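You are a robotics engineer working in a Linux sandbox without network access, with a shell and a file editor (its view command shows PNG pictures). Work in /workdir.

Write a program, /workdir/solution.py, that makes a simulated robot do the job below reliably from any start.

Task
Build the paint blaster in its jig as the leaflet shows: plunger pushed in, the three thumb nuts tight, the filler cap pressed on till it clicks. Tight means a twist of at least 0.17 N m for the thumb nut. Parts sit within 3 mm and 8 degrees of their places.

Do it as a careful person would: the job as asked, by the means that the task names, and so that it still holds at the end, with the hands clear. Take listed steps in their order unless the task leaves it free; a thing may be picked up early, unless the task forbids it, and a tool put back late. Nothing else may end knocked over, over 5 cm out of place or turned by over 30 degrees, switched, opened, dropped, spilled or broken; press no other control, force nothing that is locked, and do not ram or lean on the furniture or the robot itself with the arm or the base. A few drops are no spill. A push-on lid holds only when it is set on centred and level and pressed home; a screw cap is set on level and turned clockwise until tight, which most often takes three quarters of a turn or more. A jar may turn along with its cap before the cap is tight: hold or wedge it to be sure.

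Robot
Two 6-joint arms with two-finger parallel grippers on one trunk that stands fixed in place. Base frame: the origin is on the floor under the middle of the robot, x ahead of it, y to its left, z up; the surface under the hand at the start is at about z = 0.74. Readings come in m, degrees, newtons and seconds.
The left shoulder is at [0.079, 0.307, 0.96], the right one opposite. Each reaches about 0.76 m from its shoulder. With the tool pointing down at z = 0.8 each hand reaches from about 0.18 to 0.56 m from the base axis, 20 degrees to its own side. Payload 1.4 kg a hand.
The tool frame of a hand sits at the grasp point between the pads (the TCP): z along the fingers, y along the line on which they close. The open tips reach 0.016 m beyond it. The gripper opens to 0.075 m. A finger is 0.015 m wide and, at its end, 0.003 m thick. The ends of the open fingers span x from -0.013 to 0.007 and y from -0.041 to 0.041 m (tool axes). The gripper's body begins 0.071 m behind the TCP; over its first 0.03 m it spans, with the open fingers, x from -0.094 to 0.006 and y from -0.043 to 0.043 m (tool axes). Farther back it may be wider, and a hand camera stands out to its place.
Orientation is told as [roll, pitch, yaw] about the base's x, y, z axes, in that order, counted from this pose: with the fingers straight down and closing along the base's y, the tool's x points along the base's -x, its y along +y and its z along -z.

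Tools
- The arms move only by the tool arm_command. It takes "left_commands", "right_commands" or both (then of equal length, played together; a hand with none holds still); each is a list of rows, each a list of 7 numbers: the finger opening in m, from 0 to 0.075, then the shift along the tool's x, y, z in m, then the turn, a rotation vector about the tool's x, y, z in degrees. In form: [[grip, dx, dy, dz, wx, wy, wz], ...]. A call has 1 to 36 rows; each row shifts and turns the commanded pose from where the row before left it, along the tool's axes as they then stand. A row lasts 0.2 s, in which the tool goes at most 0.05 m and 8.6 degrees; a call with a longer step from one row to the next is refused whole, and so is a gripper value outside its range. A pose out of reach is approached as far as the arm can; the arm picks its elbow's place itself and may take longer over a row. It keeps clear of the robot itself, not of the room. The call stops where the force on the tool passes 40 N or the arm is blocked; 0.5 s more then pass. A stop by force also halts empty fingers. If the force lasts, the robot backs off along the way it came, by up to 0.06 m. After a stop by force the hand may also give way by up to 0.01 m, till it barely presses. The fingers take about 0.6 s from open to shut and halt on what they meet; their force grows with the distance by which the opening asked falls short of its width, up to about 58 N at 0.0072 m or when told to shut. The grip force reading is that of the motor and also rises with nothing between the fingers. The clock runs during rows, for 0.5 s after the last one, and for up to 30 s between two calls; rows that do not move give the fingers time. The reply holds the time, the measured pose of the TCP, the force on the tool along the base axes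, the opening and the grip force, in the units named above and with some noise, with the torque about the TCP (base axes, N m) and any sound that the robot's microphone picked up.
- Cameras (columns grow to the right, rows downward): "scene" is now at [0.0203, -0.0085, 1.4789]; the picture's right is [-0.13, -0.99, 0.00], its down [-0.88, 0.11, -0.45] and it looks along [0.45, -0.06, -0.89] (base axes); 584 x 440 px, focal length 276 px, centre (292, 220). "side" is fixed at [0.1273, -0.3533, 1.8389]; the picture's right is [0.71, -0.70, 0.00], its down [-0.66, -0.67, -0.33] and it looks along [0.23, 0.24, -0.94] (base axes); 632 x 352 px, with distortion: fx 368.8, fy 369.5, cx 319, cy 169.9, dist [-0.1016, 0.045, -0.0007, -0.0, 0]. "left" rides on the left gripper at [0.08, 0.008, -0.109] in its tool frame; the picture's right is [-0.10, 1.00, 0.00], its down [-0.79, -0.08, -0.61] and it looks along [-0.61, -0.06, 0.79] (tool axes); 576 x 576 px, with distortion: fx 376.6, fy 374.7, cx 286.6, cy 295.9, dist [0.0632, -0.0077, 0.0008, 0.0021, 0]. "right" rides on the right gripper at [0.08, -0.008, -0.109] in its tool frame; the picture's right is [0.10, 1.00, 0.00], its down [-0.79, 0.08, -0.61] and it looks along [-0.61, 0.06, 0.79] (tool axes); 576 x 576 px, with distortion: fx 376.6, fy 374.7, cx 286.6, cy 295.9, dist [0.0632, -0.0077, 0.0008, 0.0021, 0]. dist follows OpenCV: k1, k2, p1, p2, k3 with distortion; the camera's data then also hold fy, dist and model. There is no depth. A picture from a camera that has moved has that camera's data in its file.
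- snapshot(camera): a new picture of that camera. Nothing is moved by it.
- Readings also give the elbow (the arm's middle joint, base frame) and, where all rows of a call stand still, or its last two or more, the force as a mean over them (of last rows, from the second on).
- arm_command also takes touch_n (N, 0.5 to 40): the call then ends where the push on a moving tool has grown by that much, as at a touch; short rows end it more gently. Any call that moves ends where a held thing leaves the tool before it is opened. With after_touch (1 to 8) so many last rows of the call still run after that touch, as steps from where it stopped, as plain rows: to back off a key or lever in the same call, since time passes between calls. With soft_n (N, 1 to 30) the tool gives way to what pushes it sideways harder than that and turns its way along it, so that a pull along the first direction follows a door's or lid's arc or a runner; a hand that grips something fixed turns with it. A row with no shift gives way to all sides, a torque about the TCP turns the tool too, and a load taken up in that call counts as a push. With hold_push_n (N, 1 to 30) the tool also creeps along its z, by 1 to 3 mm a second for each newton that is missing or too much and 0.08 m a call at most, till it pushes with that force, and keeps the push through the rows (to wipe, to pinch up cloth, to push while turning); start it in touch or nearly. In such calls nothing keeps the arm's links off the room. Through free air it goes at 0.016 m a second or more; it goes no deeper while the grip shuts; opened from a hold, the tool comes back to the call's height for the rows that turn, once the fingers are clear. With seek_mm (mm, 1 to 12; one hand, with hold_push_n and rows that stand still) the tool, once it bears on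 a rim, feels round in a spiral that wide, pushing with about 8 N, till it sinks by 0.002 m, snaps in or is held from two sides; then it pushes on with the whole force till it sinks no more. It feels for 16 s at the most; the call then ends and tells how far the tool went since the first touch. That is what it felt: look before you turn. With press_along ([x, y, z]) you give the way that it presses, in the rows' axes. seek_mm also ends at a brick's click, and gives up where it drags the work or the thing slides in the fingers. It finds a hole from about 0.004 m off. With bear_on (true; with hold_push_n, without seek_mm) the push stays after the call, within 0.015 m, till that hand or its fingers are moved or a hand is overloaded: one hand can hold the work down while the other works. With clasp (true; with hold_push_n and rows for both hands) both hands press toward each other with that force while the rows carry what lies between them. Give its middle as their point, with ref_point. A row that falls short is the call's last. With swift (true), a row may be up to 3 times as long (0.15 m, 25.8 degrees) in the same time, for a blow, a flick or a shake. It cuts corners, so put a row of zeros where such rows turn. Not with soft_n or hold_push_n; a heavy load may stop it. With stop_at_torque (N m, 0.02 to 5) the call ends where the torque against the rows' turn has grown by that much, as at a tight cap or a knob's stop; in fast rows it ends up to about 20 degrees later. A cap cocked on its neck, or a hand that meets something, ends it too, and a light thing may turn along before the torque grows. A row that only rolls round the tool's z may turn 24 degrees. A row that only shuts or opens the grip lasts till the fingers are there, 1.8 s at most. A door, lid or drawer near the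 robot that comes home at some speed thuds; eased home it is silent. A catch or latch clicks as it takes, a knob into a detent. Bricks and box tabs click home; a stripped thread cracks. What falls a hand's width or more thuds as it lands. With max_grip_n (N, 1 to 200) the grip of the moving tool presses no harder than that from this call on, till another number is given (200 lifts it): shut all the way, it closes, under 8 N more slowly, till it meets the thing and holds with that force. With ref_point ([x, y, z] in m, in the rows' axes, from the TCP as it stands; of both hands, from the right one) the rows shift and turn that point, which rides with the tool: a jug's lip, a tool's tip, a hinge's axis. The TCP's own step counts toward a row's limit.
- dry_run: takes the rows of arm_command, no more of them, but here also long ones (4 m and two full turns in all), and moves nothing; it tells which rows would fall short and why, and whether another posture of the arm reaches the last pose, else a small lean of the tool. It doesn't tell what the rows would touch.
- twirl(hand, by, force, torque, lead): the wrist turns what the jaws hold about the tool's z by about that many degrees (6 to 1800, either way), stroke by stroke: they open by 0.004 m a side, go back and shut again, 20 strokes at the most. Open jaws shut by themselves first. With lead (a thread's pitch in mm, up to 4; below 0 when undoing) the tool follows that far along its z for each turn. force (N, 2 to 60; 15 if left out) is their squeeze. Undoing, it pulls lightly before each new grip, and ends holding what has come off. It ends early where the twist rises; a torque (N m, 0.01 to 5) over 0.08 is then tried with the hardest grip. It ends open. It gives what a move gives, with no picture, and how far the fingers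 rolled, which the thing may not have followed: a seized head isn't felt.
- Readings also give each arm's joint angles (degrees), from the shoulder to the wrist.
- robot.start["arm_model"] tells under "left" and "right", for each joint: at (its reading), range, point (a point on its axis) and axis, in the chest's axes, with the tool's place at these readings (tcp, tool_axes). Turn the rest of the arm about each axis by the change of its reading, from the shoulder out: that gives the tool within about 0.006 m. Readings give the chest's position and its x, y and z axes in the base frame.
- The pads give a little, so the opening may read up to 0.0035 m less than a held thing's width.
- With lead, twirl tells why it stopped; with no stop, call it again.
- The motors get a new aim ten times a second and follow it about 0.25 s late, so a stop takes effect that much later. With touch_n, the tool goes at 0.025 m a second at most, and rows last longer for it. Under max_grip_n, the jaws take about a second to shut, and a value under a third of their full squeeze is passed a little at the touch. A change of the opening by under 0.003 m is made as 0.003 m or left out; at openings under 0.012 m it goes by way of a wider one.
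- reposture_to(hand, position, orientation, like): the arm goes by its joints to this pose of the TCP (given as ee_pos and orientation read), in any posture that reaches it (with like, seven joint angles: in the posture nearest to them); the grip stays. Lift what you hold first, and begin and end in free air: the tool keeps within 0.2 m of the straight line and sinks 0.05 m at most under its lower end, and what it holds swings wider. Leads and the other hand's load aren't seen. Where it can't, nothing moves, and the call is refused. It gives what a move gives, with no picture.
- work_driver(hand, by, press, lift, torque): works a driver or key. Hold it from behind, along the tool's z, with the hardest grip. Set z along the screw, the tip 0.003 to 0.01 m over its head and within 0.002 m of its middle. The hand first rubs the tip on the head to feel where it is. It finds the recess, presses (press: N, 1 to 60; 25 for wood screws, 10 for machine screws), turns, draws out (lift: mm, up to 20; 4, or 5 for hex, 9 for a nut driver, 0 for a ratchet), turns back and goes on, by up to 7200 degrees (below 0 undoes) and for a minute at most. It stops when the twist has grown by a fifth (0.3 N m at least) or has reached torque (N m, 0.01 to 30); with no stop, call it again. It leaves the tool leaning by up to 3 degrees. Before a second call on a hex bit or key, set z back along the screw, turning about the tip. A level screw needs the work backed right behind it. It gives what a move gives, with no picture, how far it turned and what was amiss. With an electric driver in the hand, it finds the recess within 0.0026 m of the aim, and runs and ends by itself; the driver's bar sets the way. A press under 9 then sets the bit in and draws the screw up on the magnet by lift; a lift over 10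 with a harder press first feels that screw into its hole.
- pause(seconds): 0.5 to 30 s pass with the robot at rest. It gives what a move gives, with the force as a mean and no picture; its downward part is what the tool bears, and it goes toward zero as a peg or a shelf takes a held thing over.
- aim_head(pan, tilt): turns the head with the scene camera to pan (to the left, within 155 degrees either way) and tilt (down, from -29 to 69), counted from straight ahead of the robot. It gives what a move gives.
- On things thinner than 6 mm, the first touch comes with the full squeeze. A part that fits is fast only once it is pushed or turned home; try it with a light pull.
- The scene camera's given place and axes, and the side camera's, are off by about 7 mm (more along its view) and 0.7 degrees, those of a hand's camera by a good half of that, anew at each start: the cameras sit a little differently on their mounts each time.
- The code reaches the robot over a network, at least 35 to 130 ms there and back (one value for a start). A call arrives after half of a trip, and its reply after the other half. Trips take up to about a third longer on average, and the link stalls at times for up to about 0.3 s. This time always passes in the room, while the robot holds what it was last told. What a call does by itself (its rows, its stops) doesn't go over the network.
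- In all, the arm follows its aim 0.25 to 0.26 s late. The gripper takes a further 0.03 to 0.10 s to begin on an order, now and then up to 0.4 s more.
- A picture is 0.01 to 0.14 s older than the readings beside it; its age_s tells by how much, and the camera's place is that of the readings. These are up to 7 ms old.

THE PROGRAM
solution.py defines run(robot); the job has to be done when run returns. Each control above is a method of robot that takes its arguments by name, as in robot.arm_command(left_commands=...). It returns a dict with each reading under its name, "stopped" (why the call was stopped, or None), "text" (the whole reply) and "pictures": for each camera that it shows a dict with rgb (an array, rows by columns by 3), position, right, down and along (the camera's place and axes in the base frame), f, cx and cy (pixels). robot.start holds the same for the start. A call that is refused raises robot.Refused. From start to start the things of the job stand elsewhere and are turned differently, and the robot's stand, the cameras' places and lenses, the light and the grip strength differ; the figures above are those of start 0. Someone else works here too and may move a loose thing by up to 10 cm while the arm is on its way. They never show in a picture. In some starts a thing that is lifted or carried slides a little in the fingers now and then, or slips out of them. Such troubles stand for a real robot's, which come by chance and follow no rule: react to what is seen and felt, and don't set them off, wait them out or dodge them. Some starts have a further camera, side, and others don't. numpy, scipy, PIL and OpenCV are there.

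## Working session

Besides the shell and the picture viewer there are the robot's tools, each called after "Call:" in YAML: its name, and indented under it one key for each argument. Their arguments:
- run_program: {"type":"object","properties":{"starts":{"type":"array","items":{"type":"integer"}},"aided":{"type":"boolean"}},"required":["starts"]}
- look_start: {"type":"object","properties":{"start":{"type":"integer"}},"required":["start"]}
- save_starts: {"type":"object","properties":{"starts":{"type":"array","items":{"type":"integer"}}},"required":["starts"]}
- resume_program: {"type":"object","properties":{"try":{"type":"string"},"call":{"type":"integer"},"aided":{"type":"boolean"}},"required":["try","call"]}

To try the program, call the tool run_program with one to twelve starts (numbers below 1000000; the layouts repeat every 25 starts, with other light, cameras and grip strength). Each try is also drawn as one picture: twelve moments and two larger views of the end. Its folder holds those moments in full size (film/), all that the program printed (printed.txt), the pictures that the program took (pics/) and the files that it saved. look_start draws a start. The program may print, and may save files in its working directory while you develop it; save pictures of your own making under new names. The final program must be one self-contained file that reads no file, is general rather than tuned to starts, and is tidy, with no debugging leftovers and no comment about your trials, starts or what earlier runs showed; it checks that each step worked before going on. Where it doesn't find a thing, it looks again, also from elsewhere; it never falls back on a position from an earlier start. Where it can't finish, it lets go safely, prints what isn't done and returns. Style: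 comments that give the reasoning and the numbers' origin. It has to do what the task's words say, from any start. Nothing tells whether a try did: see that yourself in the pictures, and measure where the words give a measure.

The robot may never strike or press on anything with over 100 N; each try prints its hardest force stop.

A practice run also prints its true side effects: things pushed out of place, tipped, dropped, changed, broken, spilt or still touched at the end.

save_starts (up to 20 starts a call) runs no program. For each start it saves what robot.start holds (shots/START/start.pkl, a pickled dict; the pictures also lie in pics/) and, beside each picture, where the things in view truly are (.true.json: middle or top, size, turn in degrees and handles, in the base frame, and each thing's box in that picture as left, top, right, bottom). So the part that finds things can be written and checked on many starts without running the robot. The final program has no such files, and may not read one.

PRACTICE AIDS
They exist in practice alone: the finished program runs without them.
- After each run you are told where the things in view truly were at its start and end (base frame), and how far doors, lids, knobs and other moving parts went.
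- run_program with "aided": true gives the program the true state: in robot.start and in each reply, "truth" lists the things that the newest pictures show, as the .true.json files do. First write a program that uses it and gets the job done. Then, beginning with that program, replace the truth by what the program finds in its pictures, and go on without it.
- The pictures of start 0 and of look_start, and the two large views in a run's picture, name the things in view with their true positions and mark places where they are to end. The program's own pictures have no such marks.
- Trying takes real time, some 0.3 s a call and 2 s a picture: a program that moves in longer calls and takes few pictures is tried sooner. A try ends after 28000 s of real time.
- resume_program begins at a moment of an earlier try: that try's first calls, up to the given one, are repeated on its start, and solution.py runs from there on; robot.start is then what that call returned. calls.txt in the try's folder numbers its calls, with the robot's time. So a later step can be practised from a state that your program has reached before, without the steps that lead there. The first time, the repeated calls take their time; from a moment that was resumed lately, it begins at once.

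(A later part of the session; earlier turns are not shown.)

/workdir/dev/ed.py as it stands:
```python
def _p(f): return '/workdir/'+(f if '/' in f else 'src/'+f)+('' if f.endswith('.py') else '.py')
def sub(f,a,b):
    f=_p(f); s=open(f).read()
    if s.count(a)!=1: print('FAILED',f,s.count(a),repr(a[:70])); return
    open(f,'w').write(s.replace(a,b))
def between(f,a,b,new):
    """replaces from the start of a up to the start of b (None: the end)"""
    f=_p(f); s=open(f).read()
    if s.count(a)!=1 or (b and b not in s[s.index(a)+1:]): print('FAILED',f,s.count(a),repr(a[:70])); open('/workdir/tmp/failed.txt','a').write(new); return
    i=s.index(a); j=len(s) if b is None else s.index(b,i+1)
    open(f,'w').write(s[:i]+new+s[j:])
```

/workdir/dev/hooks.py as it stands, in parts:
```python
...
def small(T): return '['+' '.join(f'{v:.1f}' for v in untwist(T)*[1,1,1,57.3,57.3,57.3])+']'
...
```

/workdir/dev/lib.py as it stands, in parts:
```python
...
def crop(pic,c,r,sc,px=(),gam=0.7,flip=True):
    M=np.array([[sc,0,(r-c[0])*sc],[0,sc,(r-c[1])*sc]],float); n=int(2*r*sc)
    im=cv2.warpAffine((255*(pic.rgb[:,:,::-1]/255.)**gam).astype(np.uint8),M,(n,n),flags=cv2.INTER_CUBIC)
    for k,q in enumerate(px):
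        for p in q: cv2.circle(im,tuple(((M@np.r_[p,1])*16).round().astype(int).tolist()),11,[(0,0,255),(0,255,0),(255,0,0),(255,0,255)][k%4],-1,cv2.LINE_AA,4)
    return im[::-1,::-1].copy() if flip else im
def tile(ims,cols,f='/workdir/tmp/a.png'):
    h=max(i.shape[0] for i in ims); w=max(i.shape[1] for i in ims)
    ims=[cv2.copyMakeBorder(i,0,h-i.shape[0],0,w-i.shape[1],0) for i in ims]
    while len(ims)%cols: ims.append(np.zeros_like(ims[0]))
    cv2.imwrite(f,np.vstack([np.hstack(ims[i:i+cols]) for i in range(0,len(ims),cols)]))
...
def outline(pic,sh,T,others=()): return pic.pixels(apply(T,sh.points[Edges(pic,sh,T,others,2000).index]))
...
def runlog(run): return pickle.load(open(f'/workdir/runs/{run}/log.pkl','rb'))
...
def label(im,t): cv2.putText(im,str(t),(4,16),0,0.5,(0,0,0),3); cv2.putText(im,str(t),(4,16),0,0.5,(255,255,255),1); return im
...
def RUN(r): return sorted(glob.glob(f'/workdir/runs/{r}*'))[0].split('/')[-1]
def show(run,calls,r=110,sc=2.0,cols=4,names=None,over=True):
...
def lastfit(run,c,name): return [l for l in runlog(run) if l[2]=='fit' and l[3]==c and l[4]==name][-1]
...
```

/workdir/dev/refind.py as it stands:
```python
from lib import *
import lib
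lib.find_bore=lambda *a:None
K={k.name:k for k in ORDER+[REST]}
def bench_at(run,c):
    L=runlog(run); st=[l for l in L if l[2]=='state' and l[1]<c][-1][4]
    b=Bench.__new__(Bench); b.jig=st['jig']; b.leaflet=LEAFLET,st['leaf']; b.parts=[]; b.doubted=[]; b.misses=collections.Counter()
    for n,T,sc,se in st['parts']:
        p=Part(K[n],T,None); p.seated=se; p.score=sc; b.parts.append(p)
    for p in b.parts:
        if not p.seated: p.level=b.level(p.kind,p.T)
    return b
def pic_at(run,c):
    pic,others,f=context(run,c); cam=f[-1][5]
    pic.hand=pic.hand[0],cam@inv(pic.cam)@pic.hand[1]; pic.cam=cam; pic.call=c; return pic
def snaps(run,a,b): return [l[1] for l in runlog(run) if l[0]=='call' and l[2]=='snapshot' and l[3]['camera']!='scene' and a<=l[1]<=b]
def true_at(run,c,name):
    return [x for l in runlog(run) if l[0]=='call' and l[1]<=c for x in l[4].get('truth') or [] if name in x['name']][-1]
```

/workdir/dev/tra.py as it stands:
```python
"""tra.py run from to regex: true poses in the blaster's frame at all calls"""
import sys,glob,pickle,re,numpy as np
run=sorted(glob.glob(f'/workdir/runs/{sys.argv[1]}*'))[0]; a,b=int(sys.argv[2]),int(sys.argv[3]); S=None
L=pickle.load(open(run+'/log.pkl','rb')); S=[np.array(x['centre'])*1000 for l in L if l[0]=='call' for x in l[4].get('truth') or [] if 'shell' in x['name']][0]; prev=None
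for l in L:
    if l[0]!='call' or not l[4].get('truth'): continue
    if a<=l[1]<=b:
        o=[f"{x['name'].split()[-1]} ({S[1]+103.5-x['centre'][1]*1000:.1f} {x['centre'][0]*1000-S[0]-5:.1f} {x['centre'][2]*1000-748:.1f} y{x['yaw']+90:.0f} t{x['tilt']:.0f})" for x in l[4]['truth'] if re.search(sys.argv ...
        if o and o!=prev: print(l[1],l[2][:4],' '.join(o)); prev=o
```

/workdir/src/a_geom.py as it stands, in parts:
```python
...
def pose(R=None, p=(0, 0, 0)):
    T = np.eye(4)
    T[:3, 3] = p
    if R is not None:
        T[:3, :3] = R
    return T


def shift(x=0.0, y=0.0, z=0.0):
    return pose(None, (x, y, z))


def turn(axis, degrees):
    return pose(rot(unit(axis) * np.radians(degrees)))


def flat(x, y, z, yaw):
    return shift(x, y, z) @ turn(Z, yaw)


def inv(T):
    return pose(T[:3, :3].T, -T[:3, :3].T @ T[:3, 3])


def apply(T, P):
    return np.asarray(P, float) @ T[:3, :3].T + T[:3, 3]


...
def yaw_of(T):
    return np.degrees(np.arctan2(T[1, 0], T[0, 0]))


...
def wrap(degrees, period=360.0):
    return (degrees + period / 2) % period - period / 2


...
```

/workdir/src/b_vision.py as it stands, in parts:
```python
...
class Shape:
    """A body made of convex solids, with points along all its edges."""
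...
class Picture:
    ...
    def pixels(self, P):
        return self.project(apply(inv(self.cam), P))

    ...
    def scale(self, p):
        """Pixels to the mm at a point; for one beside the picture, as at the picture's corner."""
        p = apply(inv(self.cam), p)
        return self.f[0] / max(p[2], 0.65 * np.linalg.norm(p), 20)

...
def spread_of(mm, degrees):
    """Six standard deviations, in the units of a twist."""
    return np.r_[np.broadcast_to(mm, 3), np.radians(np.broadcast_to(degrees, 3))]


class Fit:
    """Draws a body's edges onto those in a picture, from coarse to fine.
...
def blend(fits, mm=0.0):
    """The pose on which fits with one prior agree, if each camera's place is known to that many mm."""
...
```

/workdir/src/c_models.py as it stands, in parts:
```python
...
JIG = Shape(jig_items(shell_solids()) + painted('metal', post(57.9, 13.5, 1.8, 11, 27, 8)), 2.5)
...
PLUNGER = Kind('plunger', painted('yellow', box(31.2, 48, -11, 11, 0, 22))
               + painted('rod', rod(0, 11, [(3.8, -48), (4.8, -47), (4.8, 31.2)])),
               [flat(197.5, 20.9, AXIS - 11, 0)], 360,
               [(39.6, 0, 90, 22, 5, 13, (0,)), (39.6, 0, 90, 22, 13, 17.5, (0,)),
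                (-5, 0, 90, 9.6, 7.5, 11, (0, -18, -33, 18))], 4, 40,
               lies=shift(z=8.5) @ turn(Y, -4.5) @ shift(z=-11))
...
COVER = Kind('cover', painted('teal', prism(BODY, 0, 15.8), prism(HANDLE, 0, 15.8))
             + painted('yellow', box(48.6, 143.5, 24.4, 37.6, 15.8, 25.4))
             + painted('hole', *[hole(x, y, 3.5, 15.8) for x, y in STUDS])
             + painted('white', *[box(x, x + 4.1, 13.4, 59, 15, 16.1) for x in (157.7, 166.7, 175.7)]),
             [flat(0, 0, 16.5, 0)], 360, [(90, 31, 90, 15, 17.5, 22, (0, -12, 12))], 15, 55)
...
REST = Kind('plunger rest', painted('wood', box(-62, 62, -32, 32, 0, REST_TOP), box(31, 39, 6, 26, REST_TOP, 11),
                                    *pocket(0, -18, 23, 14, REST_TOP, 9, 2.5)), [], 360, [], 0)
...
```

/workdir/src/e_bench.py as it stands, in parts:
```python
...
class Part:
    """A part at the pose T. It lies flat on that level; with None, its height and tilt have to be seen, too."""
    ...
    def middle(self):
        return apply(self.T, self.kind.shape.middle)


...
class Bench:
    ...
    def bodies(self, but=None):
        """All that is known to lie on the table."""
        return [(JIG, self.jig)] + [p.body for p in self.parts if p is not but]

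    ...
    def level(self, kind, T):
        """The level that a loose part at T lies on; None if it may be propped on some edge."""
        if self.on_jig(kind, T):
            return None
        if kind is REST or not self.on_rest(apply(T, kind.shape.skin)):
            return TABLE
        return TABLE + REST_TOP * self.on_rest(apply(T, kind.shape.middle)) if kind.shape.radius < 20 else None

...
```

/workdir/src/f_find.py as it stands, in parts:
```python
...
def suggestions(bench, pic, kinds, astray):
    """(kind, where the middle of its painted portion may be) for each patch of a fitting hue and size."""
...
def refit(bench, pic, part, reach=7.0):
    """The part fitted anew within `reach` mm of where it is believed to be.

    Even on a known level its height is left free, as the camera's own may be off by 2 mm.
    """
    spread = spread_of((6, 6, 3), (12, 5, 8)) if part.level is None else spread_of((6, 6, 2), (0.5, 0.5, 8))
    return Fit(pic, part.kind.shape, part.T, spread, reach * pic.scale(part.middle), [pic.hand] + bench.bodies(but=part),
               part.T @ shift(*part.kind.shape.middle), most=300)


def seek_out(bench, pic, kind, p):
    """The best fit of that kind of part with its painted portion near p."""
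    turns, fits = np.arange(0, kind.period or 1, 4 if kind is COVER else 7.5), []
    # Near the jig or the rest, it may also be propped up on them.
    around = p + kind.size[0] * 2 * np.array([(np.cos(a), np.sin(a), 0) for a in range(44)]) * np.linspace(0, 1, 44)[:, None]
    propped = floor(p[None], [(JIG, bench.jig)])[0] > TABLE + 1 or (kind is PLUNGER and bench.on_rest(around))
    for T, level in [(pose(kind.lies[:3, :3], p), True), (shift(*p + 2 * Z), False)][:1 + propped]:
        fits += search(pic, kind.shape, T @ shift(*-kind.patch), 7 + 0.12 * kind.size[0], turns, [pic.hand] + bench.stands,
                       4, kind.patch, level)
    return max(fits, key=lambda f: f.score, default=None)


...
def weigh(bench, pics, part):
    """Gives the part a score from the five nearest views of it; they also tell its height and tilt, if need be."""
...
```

```bash
cd /workdir/dev; ./R <<'E'
from refind import *
cases='29_169:297 25_100:143 26_111:255 25_100:173 31_153:177 31_153:162 30_185:138 26_110:124 25_101:110 31_151:126 31_155:139 28_138:113 29_160:186 29_163:127 29_139:173 25_114:161 31_151:124 28_135:137 28_135:144 26_117:107 29_169:252 29_142:144 27_119:188 26_104:156 29_142:137 25_124:130 31_150:158 31_156:125 28_131:108'.split()
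M=Shape([(s,'metal' if p=='rod' else p) for s,p in PLUNGER.shape.items],1.5)
ims=[]
for cs in cases:
    r,c=cs.split(':'); c=int(c); run='0%s_start%s'%tuple(r.split('_'))
    try: pic=pic_at(run,c); b=bench_at(run,c)
    except Exception as e: print(cs,e); continue
    l=lastfit(run,c,'plunger'); T=l[6]
    lev=b.level(PLUNGER,T)
    spread = spread_of((6, 6, 3), (12, 5, 8)) if lev is None else spread_of((6, 6, 2), (0.5, 0.5, 8))
    tr=[x for l in runlog(run) if l[0]=='call' and l[1]<=c for x in l[4].get('truth') or [] if x['name']=='blaster plunger'][-1]
    out=[]; oth=[pic.hand]+[q.body for q in b.parts if q.kind is REST]+[(JIG,b.jig)]; F=T@shift(*PLUNGER.shape.middle)
    sc=pic.scale(apply(T,PLUNGER.shape.middle))
    f0=Fit(pic,PLUNGER.shape,T,spread,4*sc,oth,F,T,most=300)
    pv=apply(f0.T,PLUNGER.patch)
    fs=[f0]+[Fit(pic,PLUNGER.shape,shift(*pv)@turn(Z,a)@shift(*-pv)@f0.T,spread,1.2*sc,oth,F,T,most=300) for a in (4,-4)]
    fs.append(Fit(pic,M,T,spread,4*sc,oth,F,T,most=300))
    print(cs,lev,'%.1f %.2f'%(sc,l[8]),['%.1f:%.2f'%(wrap(yaw_of(f.T)-tr['yaw']),f.score) for f in fs],tr['tilt'])
    if cs in '30_185:138 26_110:124 31_151:126 29_160:186 25_101:110 28_138:113 29_163:127 28_135:137': ims.append(label(crop(pic,pic.pixels(apply(T,PLUNGER.shape.middle)),170,1.3,[outline(pic,PLUNGER.shape,f0.T)[::3]]),cs))
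    runlog.cache_clear()
tile(ims,4)
E
```

```text
29_169:297 740.0 2.3 0.01 ['-0.9:0.01', '2.9:0.01', '-5.1:0.01', '-0.6:0.04'] 4
25_100:143 None 3.3 0.05 ['0.9:0.05', '1.7:0.03', '-1.0:0.02', '5.7:0.09'] 3
26_111:255 740.0 2.4 0.05 ['179.3:0.22', '-175.7:0.05', '174.7:0.05', '166.1:0.16'] 15
25_100:173 740.0 2.6 0.22 ['179.9:0.11', '-178.8:0.11', '178.5:0.12', '-177.4:0.13'] 4
31_153:177 740.0 3.2 0.26 ['-6.6:0.26', '1.2:0.63', '-9.1:0.27', '-1.6:0.66'] 4
31_153:162 740.0 3.2 0.29 ['-4.6:0.29', '0.8:0.65', '-7.5:0.28', '-1.2:0.66'] 4
30_185:138 740.0 3.3 0.31 ['-4.6:0.31', '-0.3:0.45', '-8.1:0.27', '-0.6:0.61'] 4
26_110:124 740.0 3.6 0.32 ['-5.3:0.32', '-0.5:0.43', '-8.3:0.33', '-0.8:0.55'] 4
25_101:110 740.0 2.8 0.33 ['-4.0:0.33', '-0.2:0.53', '-7.2:0.23', '-2.5:0.44'] 4
31_151:126 740.0 2.8 0.33 ['-3.3:0.33', '0.3:0.56', '-6.5:0.25', '0.3:0.64'] 4
31_155:139 740.0 3.5 0.33 ['-3.8:0.33', '0.1:0.49', '-6.2:0.28', '-2.9:0.41'] 4
28_138:113 740.0 3.1 0.34 ['-2.6:0.34', '-0.5:0.50', '-5.7:0.27', '-0.7:0.53'] 4
29_160:186 740.0 3.8 0.34 ['-4.0:0.34', '0.8:0.42', '-6.1:0.30', '0.6:0.50'] 4
29_163:127 740.0 3.2 0.34 ['-2.3:0.34', '0.4:0.49', '-4.7:0.28', '0.3:0.56'] 4
29_139:173 740.0 3.4 0.35 ['-2.6:0.35', '0.0:0.45', '-7.4:0.26', '-0.5:0.67'] 4
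25_114:161 740.0 4.0 0.37 ['-3.5:0.37', '-0.6:0.50', '-8.9:0.30', '-0.9:0.68'] 4
31_151:124 740.0 2.5 0.38 ['-3.8:0.38', '0.2:0.62', '-6.8:0.30', '0.1:0.71'] 4
28_135:137 740.0 3.3 0.40 ['-6.9:0.40', '-0.5:0.56', '-7.0:0.40', '-0.7:0.59'] 4
28_135:144 740.0 3.7 0.41 ['-0.6:0.41', '2.1:0.29', '-4.3:0.26', '-0.9:0.59'] 4
26_117:107 None 3.4 0.42 ['-2.2:0.42', '3.8:0.27', '-6.7:0.25', '-0.9:0.63'] 8
29_169:252 740.0 2.3 0.42 ['1.5:0.42', '5.9:0.35', '-1.2:0.66', '-0.8:0.70'] 4
29_142:144 None 3.8 0.43 ['-1.7:0.43', '4.3:0.32', '-5.6:0.34', '-0.7:0.61'] 8
27_119:188 740.0 3.5 0.45 ['0.2:0.45', '4.7:0.26', '-3.5:0.32', '0.4:0.57'] 4
26_104:156 740.0 1.9 0.46 ['-0.6:0.46', '0.3:0.46', '-3.2:0.36', '0.1:0.50'] 4
29_142:137 None 3.5 0.46 ['-1.4:0.46', '5.0:0.31', '-5.1:0.30', '-0.6:0.58'] 8
25_124:130 740.0 2.4 0.47 ['0.8:0.47', '4.2:0.40', '-1.4:0.37', '0.8:0.52'] 4
31_150:158 740.0 2.0 0.48 ['-0.8:0.48', '-0.4:0.50', '-1.4:0.46', '-0.6:0.56'] 4
31_156:125 None 1.8 0.48 ['2.7:0.48', '4.4:0.46', '0.4:0.51', '0.6:0.66'] 8
28_131:108 None 1.8 0.48 ['2.4:0.47', '4.5:0.40', '0.6:0.65', '0.7:0.77'] 8
```

View /workdir/tmp/a.png

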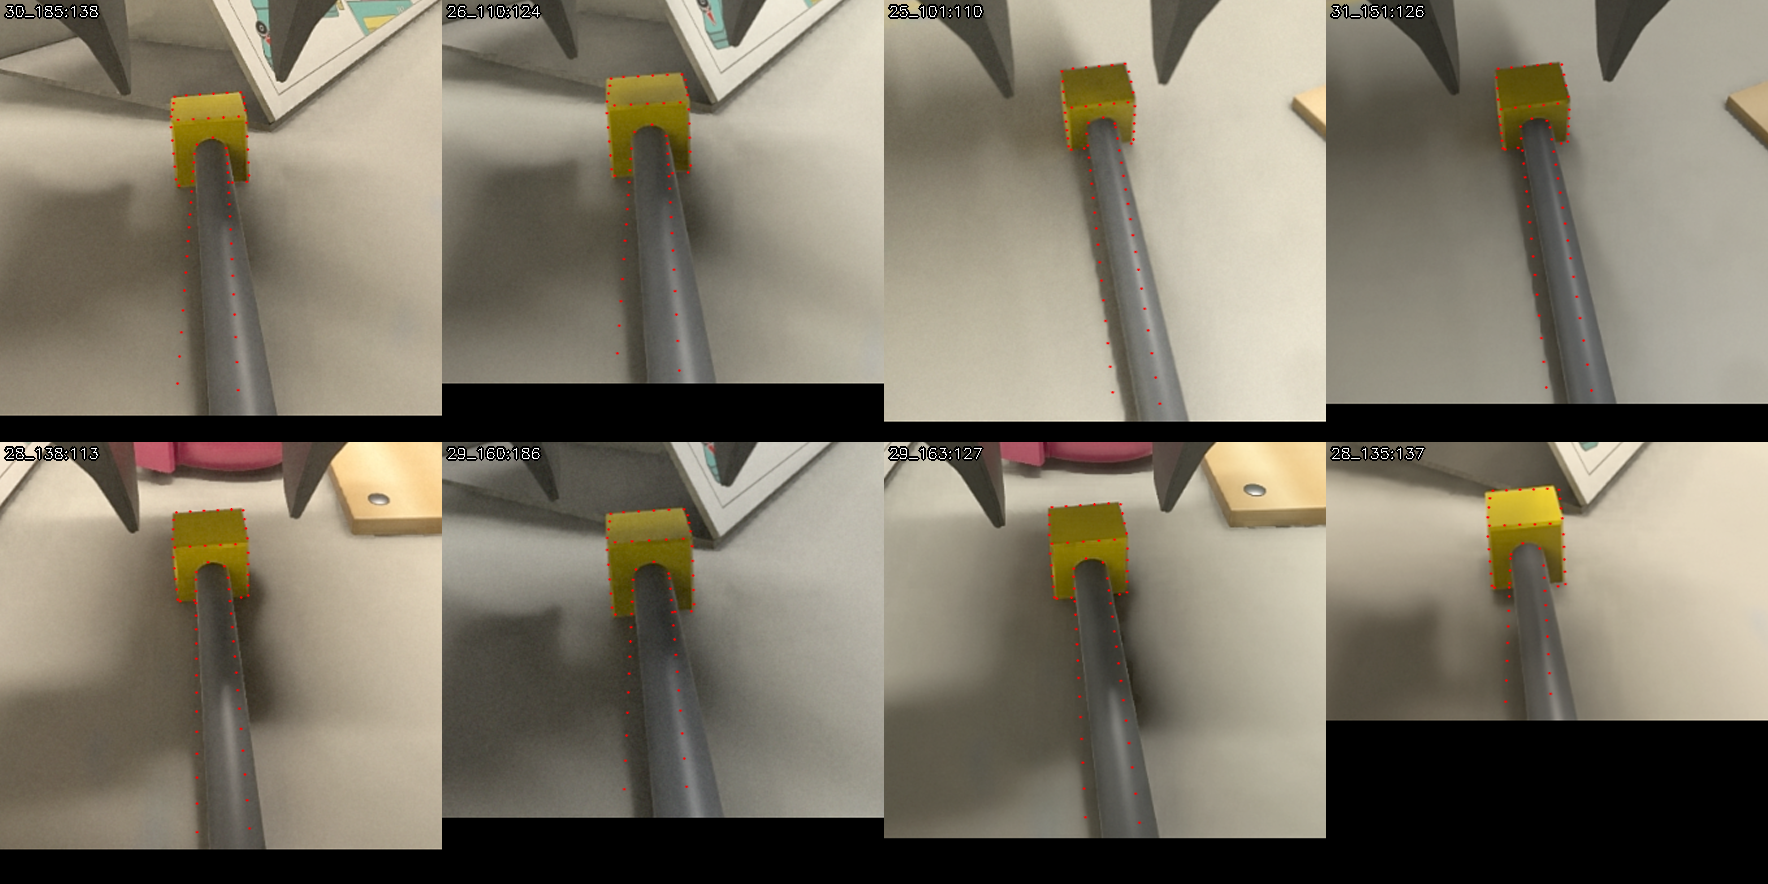

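```bash
cd /workdir/dev; ./R <<'E'
from refind import *
import os,re
M=Shape([(s,'metal' if p=='rod' else p) for s,p in PLUNGER.shape.items],1.5)
res=[]
for d in sorted(glob.glob('/workdir/runs/0[23]*_start*')):
    run=d.split('/')[-1]
    if int(run[:3])<27 or not os.path.exists(d+'/log.pkl'): continue
    for c in [l[1] for l in runlog(run) if l[0]!='call' and l[2]=='say' and l[3].startswith('take plunger')]:
        try: pic=pic_at(run,c); b=bench_at(run,c)
        except Exception as e: continue
        l=lastfit(run,c,'plunger'); T=l[6]
        lev=b.level(PLUNGER,T)
        spread = spread_of((6, 6, 3), (12, 5, 8)) if lev is None else spread_of((6, 6, 2), (0.5, 0.5, 8))
        tr=[x for l in runlog(run) if l[0]=='call' and l[1]<=c for x in l[4].get('truth') or [] if x['name']=='blaster plunger'][-1]
        oth=[pic.hand]+[q.body for q in b.parts if q.kind is REST]+[(JIG,b.jig)]; F=T@shift(*PLUNGER.shape.middle)
        sc=pic.scale(apply(T,PLUNGER.shape.middle)); R=(12 if 'plunger 22' in [x[3] for x in runlog(run) if x[2]=='say' and x[1]==c and x[3].startswith('take')][0] else 4)
        row=[]
        for sh in (PLUNGER.shape,M):
            f0=Fit(pic,sh,T,spread,R*sc,oth,F,T,most=300); pv=apply(f0.T,PLUNGER.patch)
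            fs=[f0]+[Fit(pic,sh,shift(*pv)@turn(Z,a)@shift(*-pv)@f0.T,spread,1.2*sc,oth,F,T,most=300) for a in (4,-4)]
            for f in (f0,max(fs,key=lambda f:f.score)): row+=[wrap(yaw_of(f.T)-tr['yaw']),f.score]
        res.append(row)
        if np.abs(row[::2]).max()>2.5: print(run,c,lev,tr['tilt'],np.round(row,2))
    runlog.cache_clear()
res=np.array(res); res=res[res[:,1]>0.25]
print(len(res),(np.abs(res[:,::2])>2.2).sum(0),np.percentile(res[:,1::2],[2,10,50],axis=0))
E
```

```text
028_start135 137 740.0 4 [-6.94  0.4  -0.46  0.56 -0.73  0.59 -0.72  0.59]
028_start138 113 740.0 4 [-2.64  0.34 -0.53  0.5  -0.67  0.53 -0.67  0.53]
029_start139 171 740.0 4 [-3.08  0.46  0.04  0.63  0.03  0.67  0.03  0.67]
029_start139 173 740.0 4 [-2.65  0.35  0.04  0.45 -0.52  0.67 -0.52  0.67]
029_start160 186 740.0 4 [-3.96  0.34  0.83  0.42  0.64  0.5   0.64  0.5 ]
029_start169 252 740.0 4 [ 2.78  0.42 -1.21  0.65  0.21  0.46 -1.16  0.68]
029_start169 297 740.0 4 [13.86  0.01 13.86  0.01  4.4   0.04  7.37  0.05]
029_start169 412 740.0 4 [94.02  0.09 97.72  0.12 95.68  0.21 95.68  0.21]
029_start169 515 740.0 4 [118.26   0.1  119.09   0.12  96.11   0.19  96.11   0.19]
030_start185 138 740.0 4 [-4.61  0.31 -0.28  0.45 -0.55  0.61 -0.55  0.61]
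031_start151 124 740.0 4 [-3.82  0.38  0.24  0.62  0.14  0.7   0.14  0.7 ]
031_start151 126 740.0 4 [-3.31  0.33  0.32  0.56  0.3   0.64  0.3   0.64]
031_start152 157 740.0 21 [ 1.    0.18 -3.42  0.25 -3.58  0.32 -3.58  0.32]
031_start152 170 None 21 [-168.43    0.32 -168.43    0.32  163.2     0.31  163.2     0.31]
031_start153 160 740.0 4 [-5.82  0.35  0.74  0.68  0.64  0.69  0.64  0.69]
031_start153 162 740.0 4 [-4.64  0.29  0.81  0.65 -1.2   0.66 -1.2   0.66]
031_start153 175 740.0 4 [-5.36  0.32  0.75  0.68  0.69  0.68  0.72  0.68]
031_start153 177 740.0 4 [-6.65  0.26  1.18  0.63 -1.55  0.66 -1.55  0.66]
031_start153 190 740.0 4 [-6.03  0.31  1.09  0.64  1.03  0.65  1.04  0.66]
031_start153 192 740.0 4 [-4.55  0.29  1.33  0.63 -1.07  0.66 -1.07  0.66]
031_start153 251 740.0 4 [-5.82  0.33  0.51  0.68  0.37  0.68  0.36  0.69]
031_start153 253 740.0 4 [-5.83  0.29  1.38  0.63 -0.52  0.65 -0.52  0.65]
031_start155 137 740.0 4 [-3.37  0.39  0.15  0.63  0.04  0.68  0.04  0.68]
031_start155 139 740.0 4 [-3.79  0.33  0.09  0.49 -2.86  0.41 -0.18  0.6 ]
031_start156 125 None 8 [2.75 0.48 0.38 0.5  0.58 0.66 0.58 0.66]
189 [24  2  3  1] [[0.31 0.43 0.46 0.51]
 [0.4  0.51 0.55 0.57]
 [0.6  0.61 0.65 0.66]]
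```

```bash
cd /workdir/dev; ./R <<'E'
from ed import *
sub('f_find','''    spread = spread_of((6, 6, 3), (12, 5, 8)) if part.level is None else spread_of((6, 6, 2), (0.5, 0.5, 8))
    return Fit(pic, part.kind.shape, part.T, spread, reach * pic.scale(part.middle), [pic.hand] + bench.bodies(but=part),
               part.T @ shift(*part.kind.shape.middle), most=300)
''','''    def fit_from(T, mm):
        return Fit(pic, shape, T, spread, mm * pic.scale(part.middle), [pic.hand] + bench.bodies(but=part),
                   part.T @ shift(*shape.middle), part.T, most=300)

    shape = part.kind.shape
    spread = spread_of((6, 6, 3), (12, 5, 8)) if part.level is None else spread_of((6, 6, 2), (0.5, 0.5, 8))
    fits = [fit_from(part.T, reach)]
    if part.kind is PLUNGER:
        # The rod's shadow and its highlight pass for a rod that lies 4 degrees round.
        knob = shift(*apply(fits[0].T, PLUNGER.patch))
        fits += [fit_from(knob @ turn(Z, angle) @ inv(knob) @ fits[0].T, 1.2) for angle in (4, -4)]
    return max(fits, key=lambda fit: fit.score)
''')
sub('f_find',"4 if kind is COVER else 7.5","4 if kind in (COVER, PLUNGER) else 7.5")
E
W=200 ./P 031_start152 60 480 'AGAIN|PLAN|FOUND|nudge|take plunger|down|ring|off|REDO|STUCK' | cut -c1-200
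```

```text
63 off [-0.7 0 -3.9 0.1 0.3 -0.3]
64 down [-0.9 -0.7 0.4 0.1 0.1 -0.1] [-0.9  0.3  0.4]
69 PLAN valve block right 28 50 True
77 AGAIN valve block stopped in row 4 (right hand): the held thing left the tool; the commanded pose is now the measured one
84 FOUND [('valve block', [446, -439, 752], (0.56), True)] MISSING []
84 PLAN valve block right 28 50 True
97 off [0.7 -1.7 -0.8 -0.2 -0.3 -0]
98 down [-0.3 -1.5 14.8 0 0.1 0.1] [-4.6 -2.   0.4]
99 down [-0.1 -0.2 9.6 0 0.3 -0.1] [ 5.8  2.2 -1.9]
100 down [-0.3 -0.4 5.5 0.2 0.3 -0] [ 6.6  4.5 -1.1]
101 down [-1 -1.1 1.9 0.2 0.3 0.2] [-1.9 -1.1 -0.1]
106 nudge pump cylinder (180, 60, 0) 38.09 38.40
126 FOUND [('pump cylinder', [550, -329, 754], (0.73), True), ('pump cylinder', [800, -269, 754], (0.32), False)] MISSING []
126 PLAN pump cylinder right 10 24.40 True
142 off [0.5 1.3 2.4 0.3 -0.1 0.2]
143 down [-0.1 -1.1 6.2 -0.1 0.1 0] [-1.   0.1 -0.6]
144 down [-0.7 -0.2 5 0 0.3 -0.1] [ 1.2 -0.7  0.5]
145 ring [3.5, 5, 6.5, 8] [-0.4 -2 0.6 -0.4 0.3 0] [1.2 0.4 0.2]
154 PLAN plunger left -12 22 False
157 take plunger 22 0.18 [6.5 4 -0.5 0.1 -0.1 4.3]
157 AGAIN plunger the plunger is not where it was
164 FOUND [('plunger', [606, 368, 748], (0.36), False), ('plunger', [607, 368, 748], (0.36), False), ('plunger', [617, 372, 753], (0.38), False), ('plunger', [616, 371, 755], (0.35), False)] MISSING [
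166 FOUND [('plunger', [606, 368, 748], (0.34), False), ('plunger', [607, 368, 748], (0.34), False), ('plunger', [614, 370, 758], (0.35), False), ('plunger', [614, 370, 758], (0.34), False)] MISSING [
168 FOUND [('plunger', [606, 368, 748], (0.35), False), ('plunger', [607, 368, 748], (0.35), True), ('plunger', [614, 371, 759], (0.35), False), ('plunger', [614, 370, 759], (0.34), False)] MISSING []
168 nudge plunger (150, 30, 0) 14.80 36.00
170 take plunger 22 0.13 [-0.2 -9.5 0.3 -0.1 0 10.4]
170 AGAIN plunger the plunger is not where it was
177 FOUND [('plunger', [611, 448, 748], (0.38), False), ('plunger', [611, 448, 748], (0.38), False), ('plunger', [606, 444, 748], (0.27), False)] MISSING ['plunger']
179 FOUND [('plunger', [611, 448, 748], (0.33), False), ('plunger', [611, 448, 748], (0.33), False), ('plunger', [611, 448, 748], (0.33), False), ('plunger', [611, 448, 748], (0.33), False)] MISSING [
181 FOUND [('plunger', [612, 447, 748], (0.35), False), ('plunger', [612, 447, 748], (0.35), False), ('plunger', [612, 447, 748], (0.35), True), ('plunger', [612, 447, 748], (0.35), False)] MISSING []
181 PLAN plunger left 0 22 False
183 take plunger 22 0.61 [1.8 3.4 -0.9 3.7 0.8 -3.7]
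185 take plunger 0 0.62 [0.8 0.7 -0.2 0.4 -0.1 -0.1]
198 PLAN plunger right 46 22 False
201 take plunger 22 0.73 [-6.4 3.7 4.6 -0.2 0.6 0.2]
203 take plunger 0 0.73 [0.8 -0.2 4.9 -0.2 0.7 0.1]
214 PLAN plunger right 10 22 True
216 take plunger 22 0.58 [0.5 0.9 -1.1 0 0.5 -0.5]
218 take plunger 0 0.55 [0 0.7 -0.7 0.1 0.5 -0.2]
228 off [-0.9 0.5 1.2 0 0.2 0.1]
229 down [-0.2 0.8 2.9 0.2 0 0.1] [-0.6  0.4 -1.4]
230 down [0 0 -1.2 0.2 0.2 0.1] [0.3 0.8 0.7]
245 REDO plunger right 10 22
261 PLAN nozzle right 10 45 True
274 off [0.4 -0.7 0.7 -0.1 -0.1 0.1]
275 down [0 -0.3 1.5 -0.1 0 0.2] [-0.5  0.3 -0.5]
276 down [-1 -1.1 1.1 0.2 0.1 0.2] [-7.3 -1.6  1. ]
281 PLAN barrel right 28 12.20 True
294 off [1 0.5 -3.3 0.2 0 0]
295 down [0.8 0.3 -0.1 0 0 0.1] [1.8 1.  0.1]
304 PLAN spring left 20 22 True
307 take spring 22 0.35 [2.3 -0.3 0 0 0 2.7]
309 take spring 0 0.48 [-1 -0.3 0 0 0 0.6]
318 off [0.9 -0.2 0.1 0 -0.1 0.1]
319 down [0.8 0.3 3 0 -0.1 0.1] [-2.6  2.4  0.2]
320 down [0.1 -0.1 3.3 -0.1 0 -0.1] [ 3.9 -2.8  1.2]
321 ring [3.5, 5, 6.5, 8] [0.5 -0.2 3.4 0.2 0.2 0.3] [ 4.1 -2.5  0.5]
322 down [0 -0.7 3 -0.1 0 -0.1] [-0.2 -0.2  1.8]
323 ring [5, 6.5, 8] [0.1 -1.2 3.2 0 0.2 -0.1] [ 1.4 -1.1  2.1]
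324 down [-0.2 -1.3 3.5 -0.2 0.1 -0.1] [ 2.9 -2.2  1.1]
325 ring [6.5, 8] [0.4 -1.5 3.5 0 0.3 0.1] [ 5.9 -3.7  1.2]
326 down [0 -1.7 3.7 -0.3 -0.1 -0] [ 2.1 -1.9  1.6]
327 ring [8] [0.3 -1.9 3.4 -0.3 0.1 -0.1] [-1.8  0.6  0.9]
328 down [-0.2 -2.6 3.7 -0.5 0.1 0] [ 5.  -3.6  1.1]
329 ring [] [0.4 -1.9 3.2 -0.3 0 0.1] [-2.8  2.3  0.1]
330 down [0.6 -2.5 3.6 -0.5 0.1 0.1] [ 1.6 -1.1  0.5]
330 AGAIN spring the spring does not go down in its place
344 FOUND [('spring', [522, 161, 746], (0.35), False), ('spring', [522, 161, 746], (0.36), False), ('spring', [524, 164, 746], (0.32), False)] MISSING ['spring']
346 FOUND [('spring', [522, 161, 746], (0.4), False), ('spring', [522, 161, 746], (0.41), False), ('spring', [522, 162, 746], (0.42), False)] MISSING ['spring']
348 FOUND [('spring', [522, 161, 746], (0.4), False), ('spring', [522, 161, 746], (0.4), False), ('spring', [522, 162, 746], (0.41), True)] MISSING []
348 PLAN spring left 20 22 True
350 take spring 22 0.75 [-0.1 0.1 0 0 0 -5.3]
352 take spring 0 0.64 [-0.7 -0.3 0 0 0 -1.5]
362 off [0.3 1.4 -1 0.2 -0.1 -0.1]
363 down [-0.1 -0.9 4.8 0.2 0.1 0.2] [ 2.8 -2.  -0.5]
364 down [-0.7 0.3 1.9 -0.1 -0.1 0] [-1.4  1.2  0.4]
369 RESULT spring 0.65 0.87 [0.32 0.49 0.03 0.02 0.25 0.39] True
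369 PLAN trigger right 20 16.40 True
383 off [0.9 0 -1.6 0 -0.2 -0.1]
384 down [-0.4 0.5 13.3 0 0 0.2] [0.6 0.2 0.3]
385 down [-1.8 0.3 9.4 0.1 0 0.1] [ 6.7  3.5 -0.7]
386 down [-0.6 0.6 3.7 -0.1 0.2 0.1] [-1.9 -1.1 -0.8]
387 down [-0.8 0.5 1.3 0.2 0.2 0.1] [2.2 2.  1.5]
397 PLAN tank left 20 49.50 False
414 PLAN tank left 41 15.80 True
427 off [-1.1 2 1.1 0.2 -0.1 -0]
428 down [1.5 1.5 10.5 0.6 -0.4 -0.1] [ 7.3 -3.5 -0.1]
429 down [3.6 0.7 8.8 0.5 -0.5 -0.1] [-4.5  3.5  0.5]
430 down [3.6 2.1 9.6 0.7 -0.7 -0.2] [ 1.2 -0.7  1.5]
431 ring [3.5, 5, 6.5, 8] [0 -2.6 4.5 -0.4 0.2 0.1] [ 2.6 -1.9 -0.1]
432 down [0.7 -0.8 3.1 0.1 -0.1 -0.1] [-0.9  0.6  1.2]
433 ring [5, 6.5, 8] [2.5 -1.7 3.6 -0.2 -0.2 -0.2] [ 3.8 -3.   0.2]
434 down [2 -1 3.7 -0.1 -0.4 -0.1] [ 1.1 -1.1 -0.4]
435 ring [6.5, 8] [2.1 -1.1 3.4 -0.1 -0.5 -0.2] [2.  0.  0.5]
436 down [2.5 -0.8 3.8 -0.1 -0.4 -0.3] [1.4 0.3 0.9]
437 ring [8] [2.1 -0.8 2.8 0 -0.6 -0.2] [-0.3  0.3  0.5]
438 down [2.5 -0.8 3.4 0 -0.5 -0.3] [0.  0.6 1.8]
439 ring [] [-1.3 3.3 3.3 0.6 0.1 -0.1] [-1.1  1.   2. ]
440 down [1.5 2.4 3.7 0.7 -0.3 -0.2] [-1.8  1.2  0.3]
440 AGAIN tank the tank does not go down in its place
451 FOUND [('tank', [587, 159, 761], (0.59), True)] MISSING []
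451 PLAN tank left 41 15.80 True
465 off [-0.1 1.3 -1.2 0.1 0 -0]
466 down [2 1.1 8.7 0.4 -0.2 0] [ 1.5 -1.5  1. ]
467 ring [3.5, 5, 6.5, 8] [-0.5 -1.1 3.6 -0.2 0.3 -0] [ 0.4  0.6 -0.8]
468 down [2.1 0.3 1.7 0 -0.6 -0.3] [-2.3  1.5 -0.5]
473 PLAN cover left 28 15 True
```

```bash
cd /workdir/dev; python tra.py 031_start152 150 186 plunger | cut -c1-160; python tra.py 031_start152 304 346 spring| cut -c1-160;  python tra.py 031_start152 414 470 tank| cut -c1-160; ./R <<'E'
from refind import *
show('031_start152',[157,164,170,177,181,183,318,346],r=288,sc=0.75,names=['plunger','spring'])
E
```

```text
150 snap plunger (-363.5 114.0 2.0 y-5 t21)
156 arm_ plunger (-363.5 114.0 2.0 y-5 t21) rest (-280.5 158.0 -3.0 y8 t0)
304 snap spring (-76.5 29.0 -2.0 y-79 t0)
312 arm_ spring (-77.5 30.0 -1.0 y-77 t0)
313 arm_ spring (-78.5 28.0 27.0 y-77 t0)
315 arm_ spring (36.5 29.0 47.0 y-1 t0)
317 arm_ spring (36.5 30.0 25.0 y-1 t0)
318 snap spring (36.5 30.0 26.0 y-1 t0)
319 arm_ spring (37.5 30.0 19.0 y-1 t0)
321 arm_ spring (36.5 30.0 19.0 y-1 t0)
322 arm_ spring (36.5 31.0 19.0 y-1 t0)
325 arm_ spring (36.5 31.0 19.0 y0 t0)
326 arm_ spring (36.5 32.0 20.0 y0 t0)
327 arm_ spring (36.5 32.0 20.0 y0 t1)
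331 arm_ spring (35.5 31.0 60.0 y0 t1)
332 arm_ spring (-77.5 31.0 20.0 y71 t0)
334 arm_ spring (-82.5 27.0 -1.0 y71 t1)
336 arm_ spring (-82.5 27.0 -2.0 y71 t0)
414 arm_ tank (-99.5 65.0 13.0 y-29 t0)
420 arm_ tank (-98.5 65.0 13.0 y-29 t0)
421 arm_ tank (-99.5 66.0 13.0 y-28 t0)
422 arm_ tank (-99.5 63.0 41.0 y-28 t0)
424 arm_ tank (100.5 92.0 52.0 y-1 t1)
425 snap tank (99.5 91.0 51.0 y-1 t1)
426 arm_ tank (98.5 97.0 33.0 y-1 t0)
428 arm_ tank (100.5 96.0 32.0 y-2 t2)
429 arm_ tank (101.5 96.0 31.0 y-3 t4)
431 arm_ tank (95.5 93.0 25.0 y-4 t6)
432 arm_ tank (96.5 93.0 24.0 y-4 t8)
433 arm_ tank (96.5 94.0 25.0 y-5 t9)
439 arm_ tank (91.5 98.0 27.0 y-5 t13)
440 arm_ tank (95.5 96.0 27.0 y-6 t13)
441 arm_ tank (93.5 93.0 64.0 y-6 t13)
442 arm_ tank (-81.5 86.0 36.0 y45 t13)
444 arm_ tank (-80.5 91.0 14.0 y50 t1)
445 arm_ tank (-80.5 91.0 13.0 y50 t1)
446 arm_ tank (-80.5 91.0 13.0 y50 t0)
460 arm_ tank (-81.5 89.0 40.0 y50 t0)
462 arm_ tank (96.5 94.0 51.0 y0 t1)
464 arm_ tank (99.5 94.0 32.0 y-1 t1)
466 arm_ tank (99.5 95.0 31.0 y-2 t3)
467 arm_ tank (96.5 92.0 24.0 y-2 t3)
468 arm_ tank (98.5 93.0 23.0 y-3 t5)
```

View /workdir/tmp/a.png

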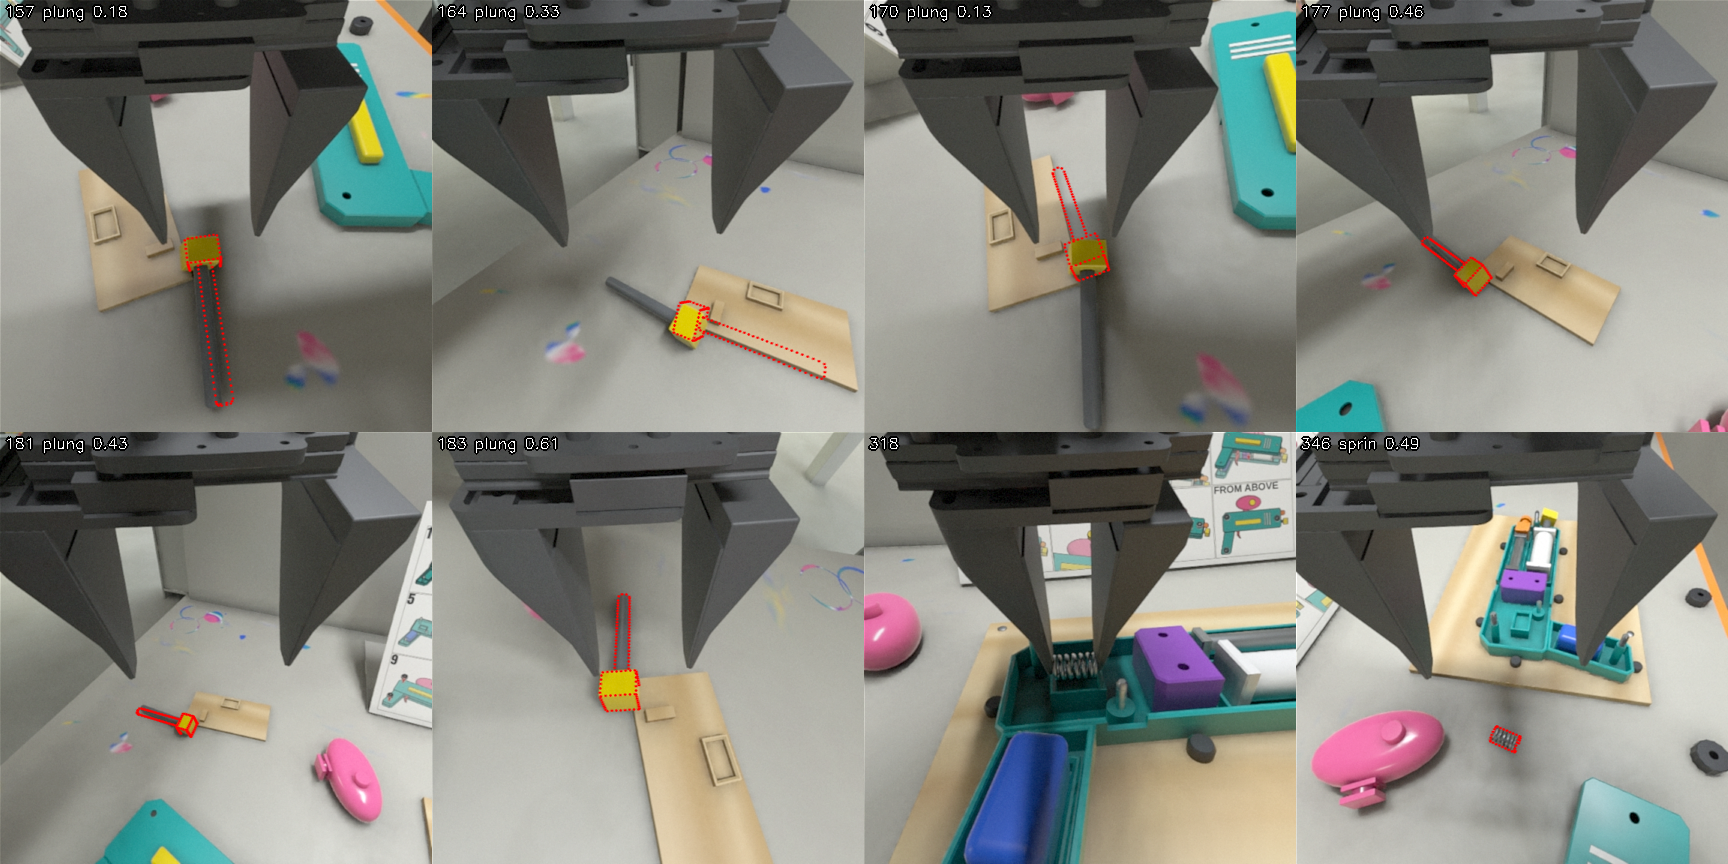

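```bash
cd /workdir/dev; W=400 ./P 031_start152 0 60 FOUND | cut -c1-900;  ./R <<'E'
from refind import *
run=RUN('031_start152')
print(snaps(run,158,182))
for cs in (snaps(run,158,168),snaps(run,171,181)):
    b=bench_at(run,cs[0]); b.parts=[p for p in b.parts if p.kind is not PLUNGER]
    pics=[pic_at(run,c) for c in cs]
    for pic in pics:
        for kind,p in suggestions(b,pic,[PLUNGER],False):
            f=seek_out(b,pic,kind,p)
            if f and f.score>0.25:
                T=blend([f]); P=Part(kind,T,b.level(kind,f.T)); weigh(b,pics,P); Q=Part(kind,T,None); weigh(b,pics,Q)
                print(pic.call,p.round(),'%.2f'%f.score,small(inv(flat(0,0,0,yaw_of(T)))@pose(T[:3,:3]))[3:],round(yaw_of(T)),P.level,'%.2f'%P.score,'free: %.2f'%Q.score,small(inv(flat(0,0,0,yaw_of(Q.T)))@pose(Q.T[:3,:3]))[3:],Q.middle.round())
print([ (x['centre'],x['yaw'],x['tilt']) for l in runlog(run) if l[0]=='call' and l[1]<160 for x in l[4].get('truth') or [] if x['name']=='blaster plunger'][-1])
E
```

```text
49 FOUND [('plunger rest', [660, 355, 746], (0.63), True)] MISSING []
49 FOUND [('thumb nut', [355, -124, 746], (0.8), True), ('thumb nut', [323, -36, 746], (0.77), True), ('spring', [525, 157, 746], (0.44), False), ('thumb nut', [526, 155, 746], (0.25), False), ('barrel', [408, 272, 748], (0.42), False), ('air chamber', [461, -365, 753], (0.81), True), ('spring', [524, 157, 746], (0.45), True), ('thumb nut', [525, 159, 746], (0.26), False), ('cover', [490, 281, 753
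[162, 164, 166, 168, 170, 175, 177, 179, 181]
162 [613. 410. 751.] 0.42 [-32.33   5.19   1.51] 93 None 0.37 free: 0.37 [-39.54   8.67   3.12] [615. 370. 757.]
164 [611. 411. 751.] 0.40 [-5.09  7.91  0.35] 91 740.0 0.36 free: 0.35 [-36.02  10.44   3.41] [613. 370. 761.]
166 [612. 407. 751.] 0.28 [ 0.03 -4.71  0.  ] -98 740.0 0.32 free: 0.49 [20.1  -3.98  0.71] [615. 450. 745.]
168 [612. 411. 751.] 0.34 [ 8.07 -5.55  0.39] -94 None 0.48 free: 0.48 [19.06 -4.16  0.7 ] [615. 450. 746.]
175 [615. 409. 751.] 0.36 [ 7.83 -7.57  0.52] -93 740.0 0.28 free: 0.49 [19.91 -4.9   0.86] [615. 445. 753.]
177 [611. 412. 751.] 0.46 [16.46 -4.01  0.58] -92 None 0.44 free: 0.44 [19.18 -5.34  0.9 ] [615. 447. 749.]
179 [618. 401. 751.] 0.56 [19.88 -3.29  0.58] -95 None 0.44 free: 0.44 [19.03 -5.37  0.9 ] [615. 447. 749.]
179 [460. 335. 751.] 0.56 [-0.44 -4.51 -0.02] 75 740.0 0.00 free: 0.00 [-0.44 -4.51 -0.02] [442. 303. 748.]
181 [617. 409. 751.] 0.44 [ 8.42 -4.93  0.36] -92 None 0.49 free: 0.49 [19.92 -4.88  0.86] [615. 445. 753.]
([0.594, 0.433, 0.75], -95.0, 21)
```

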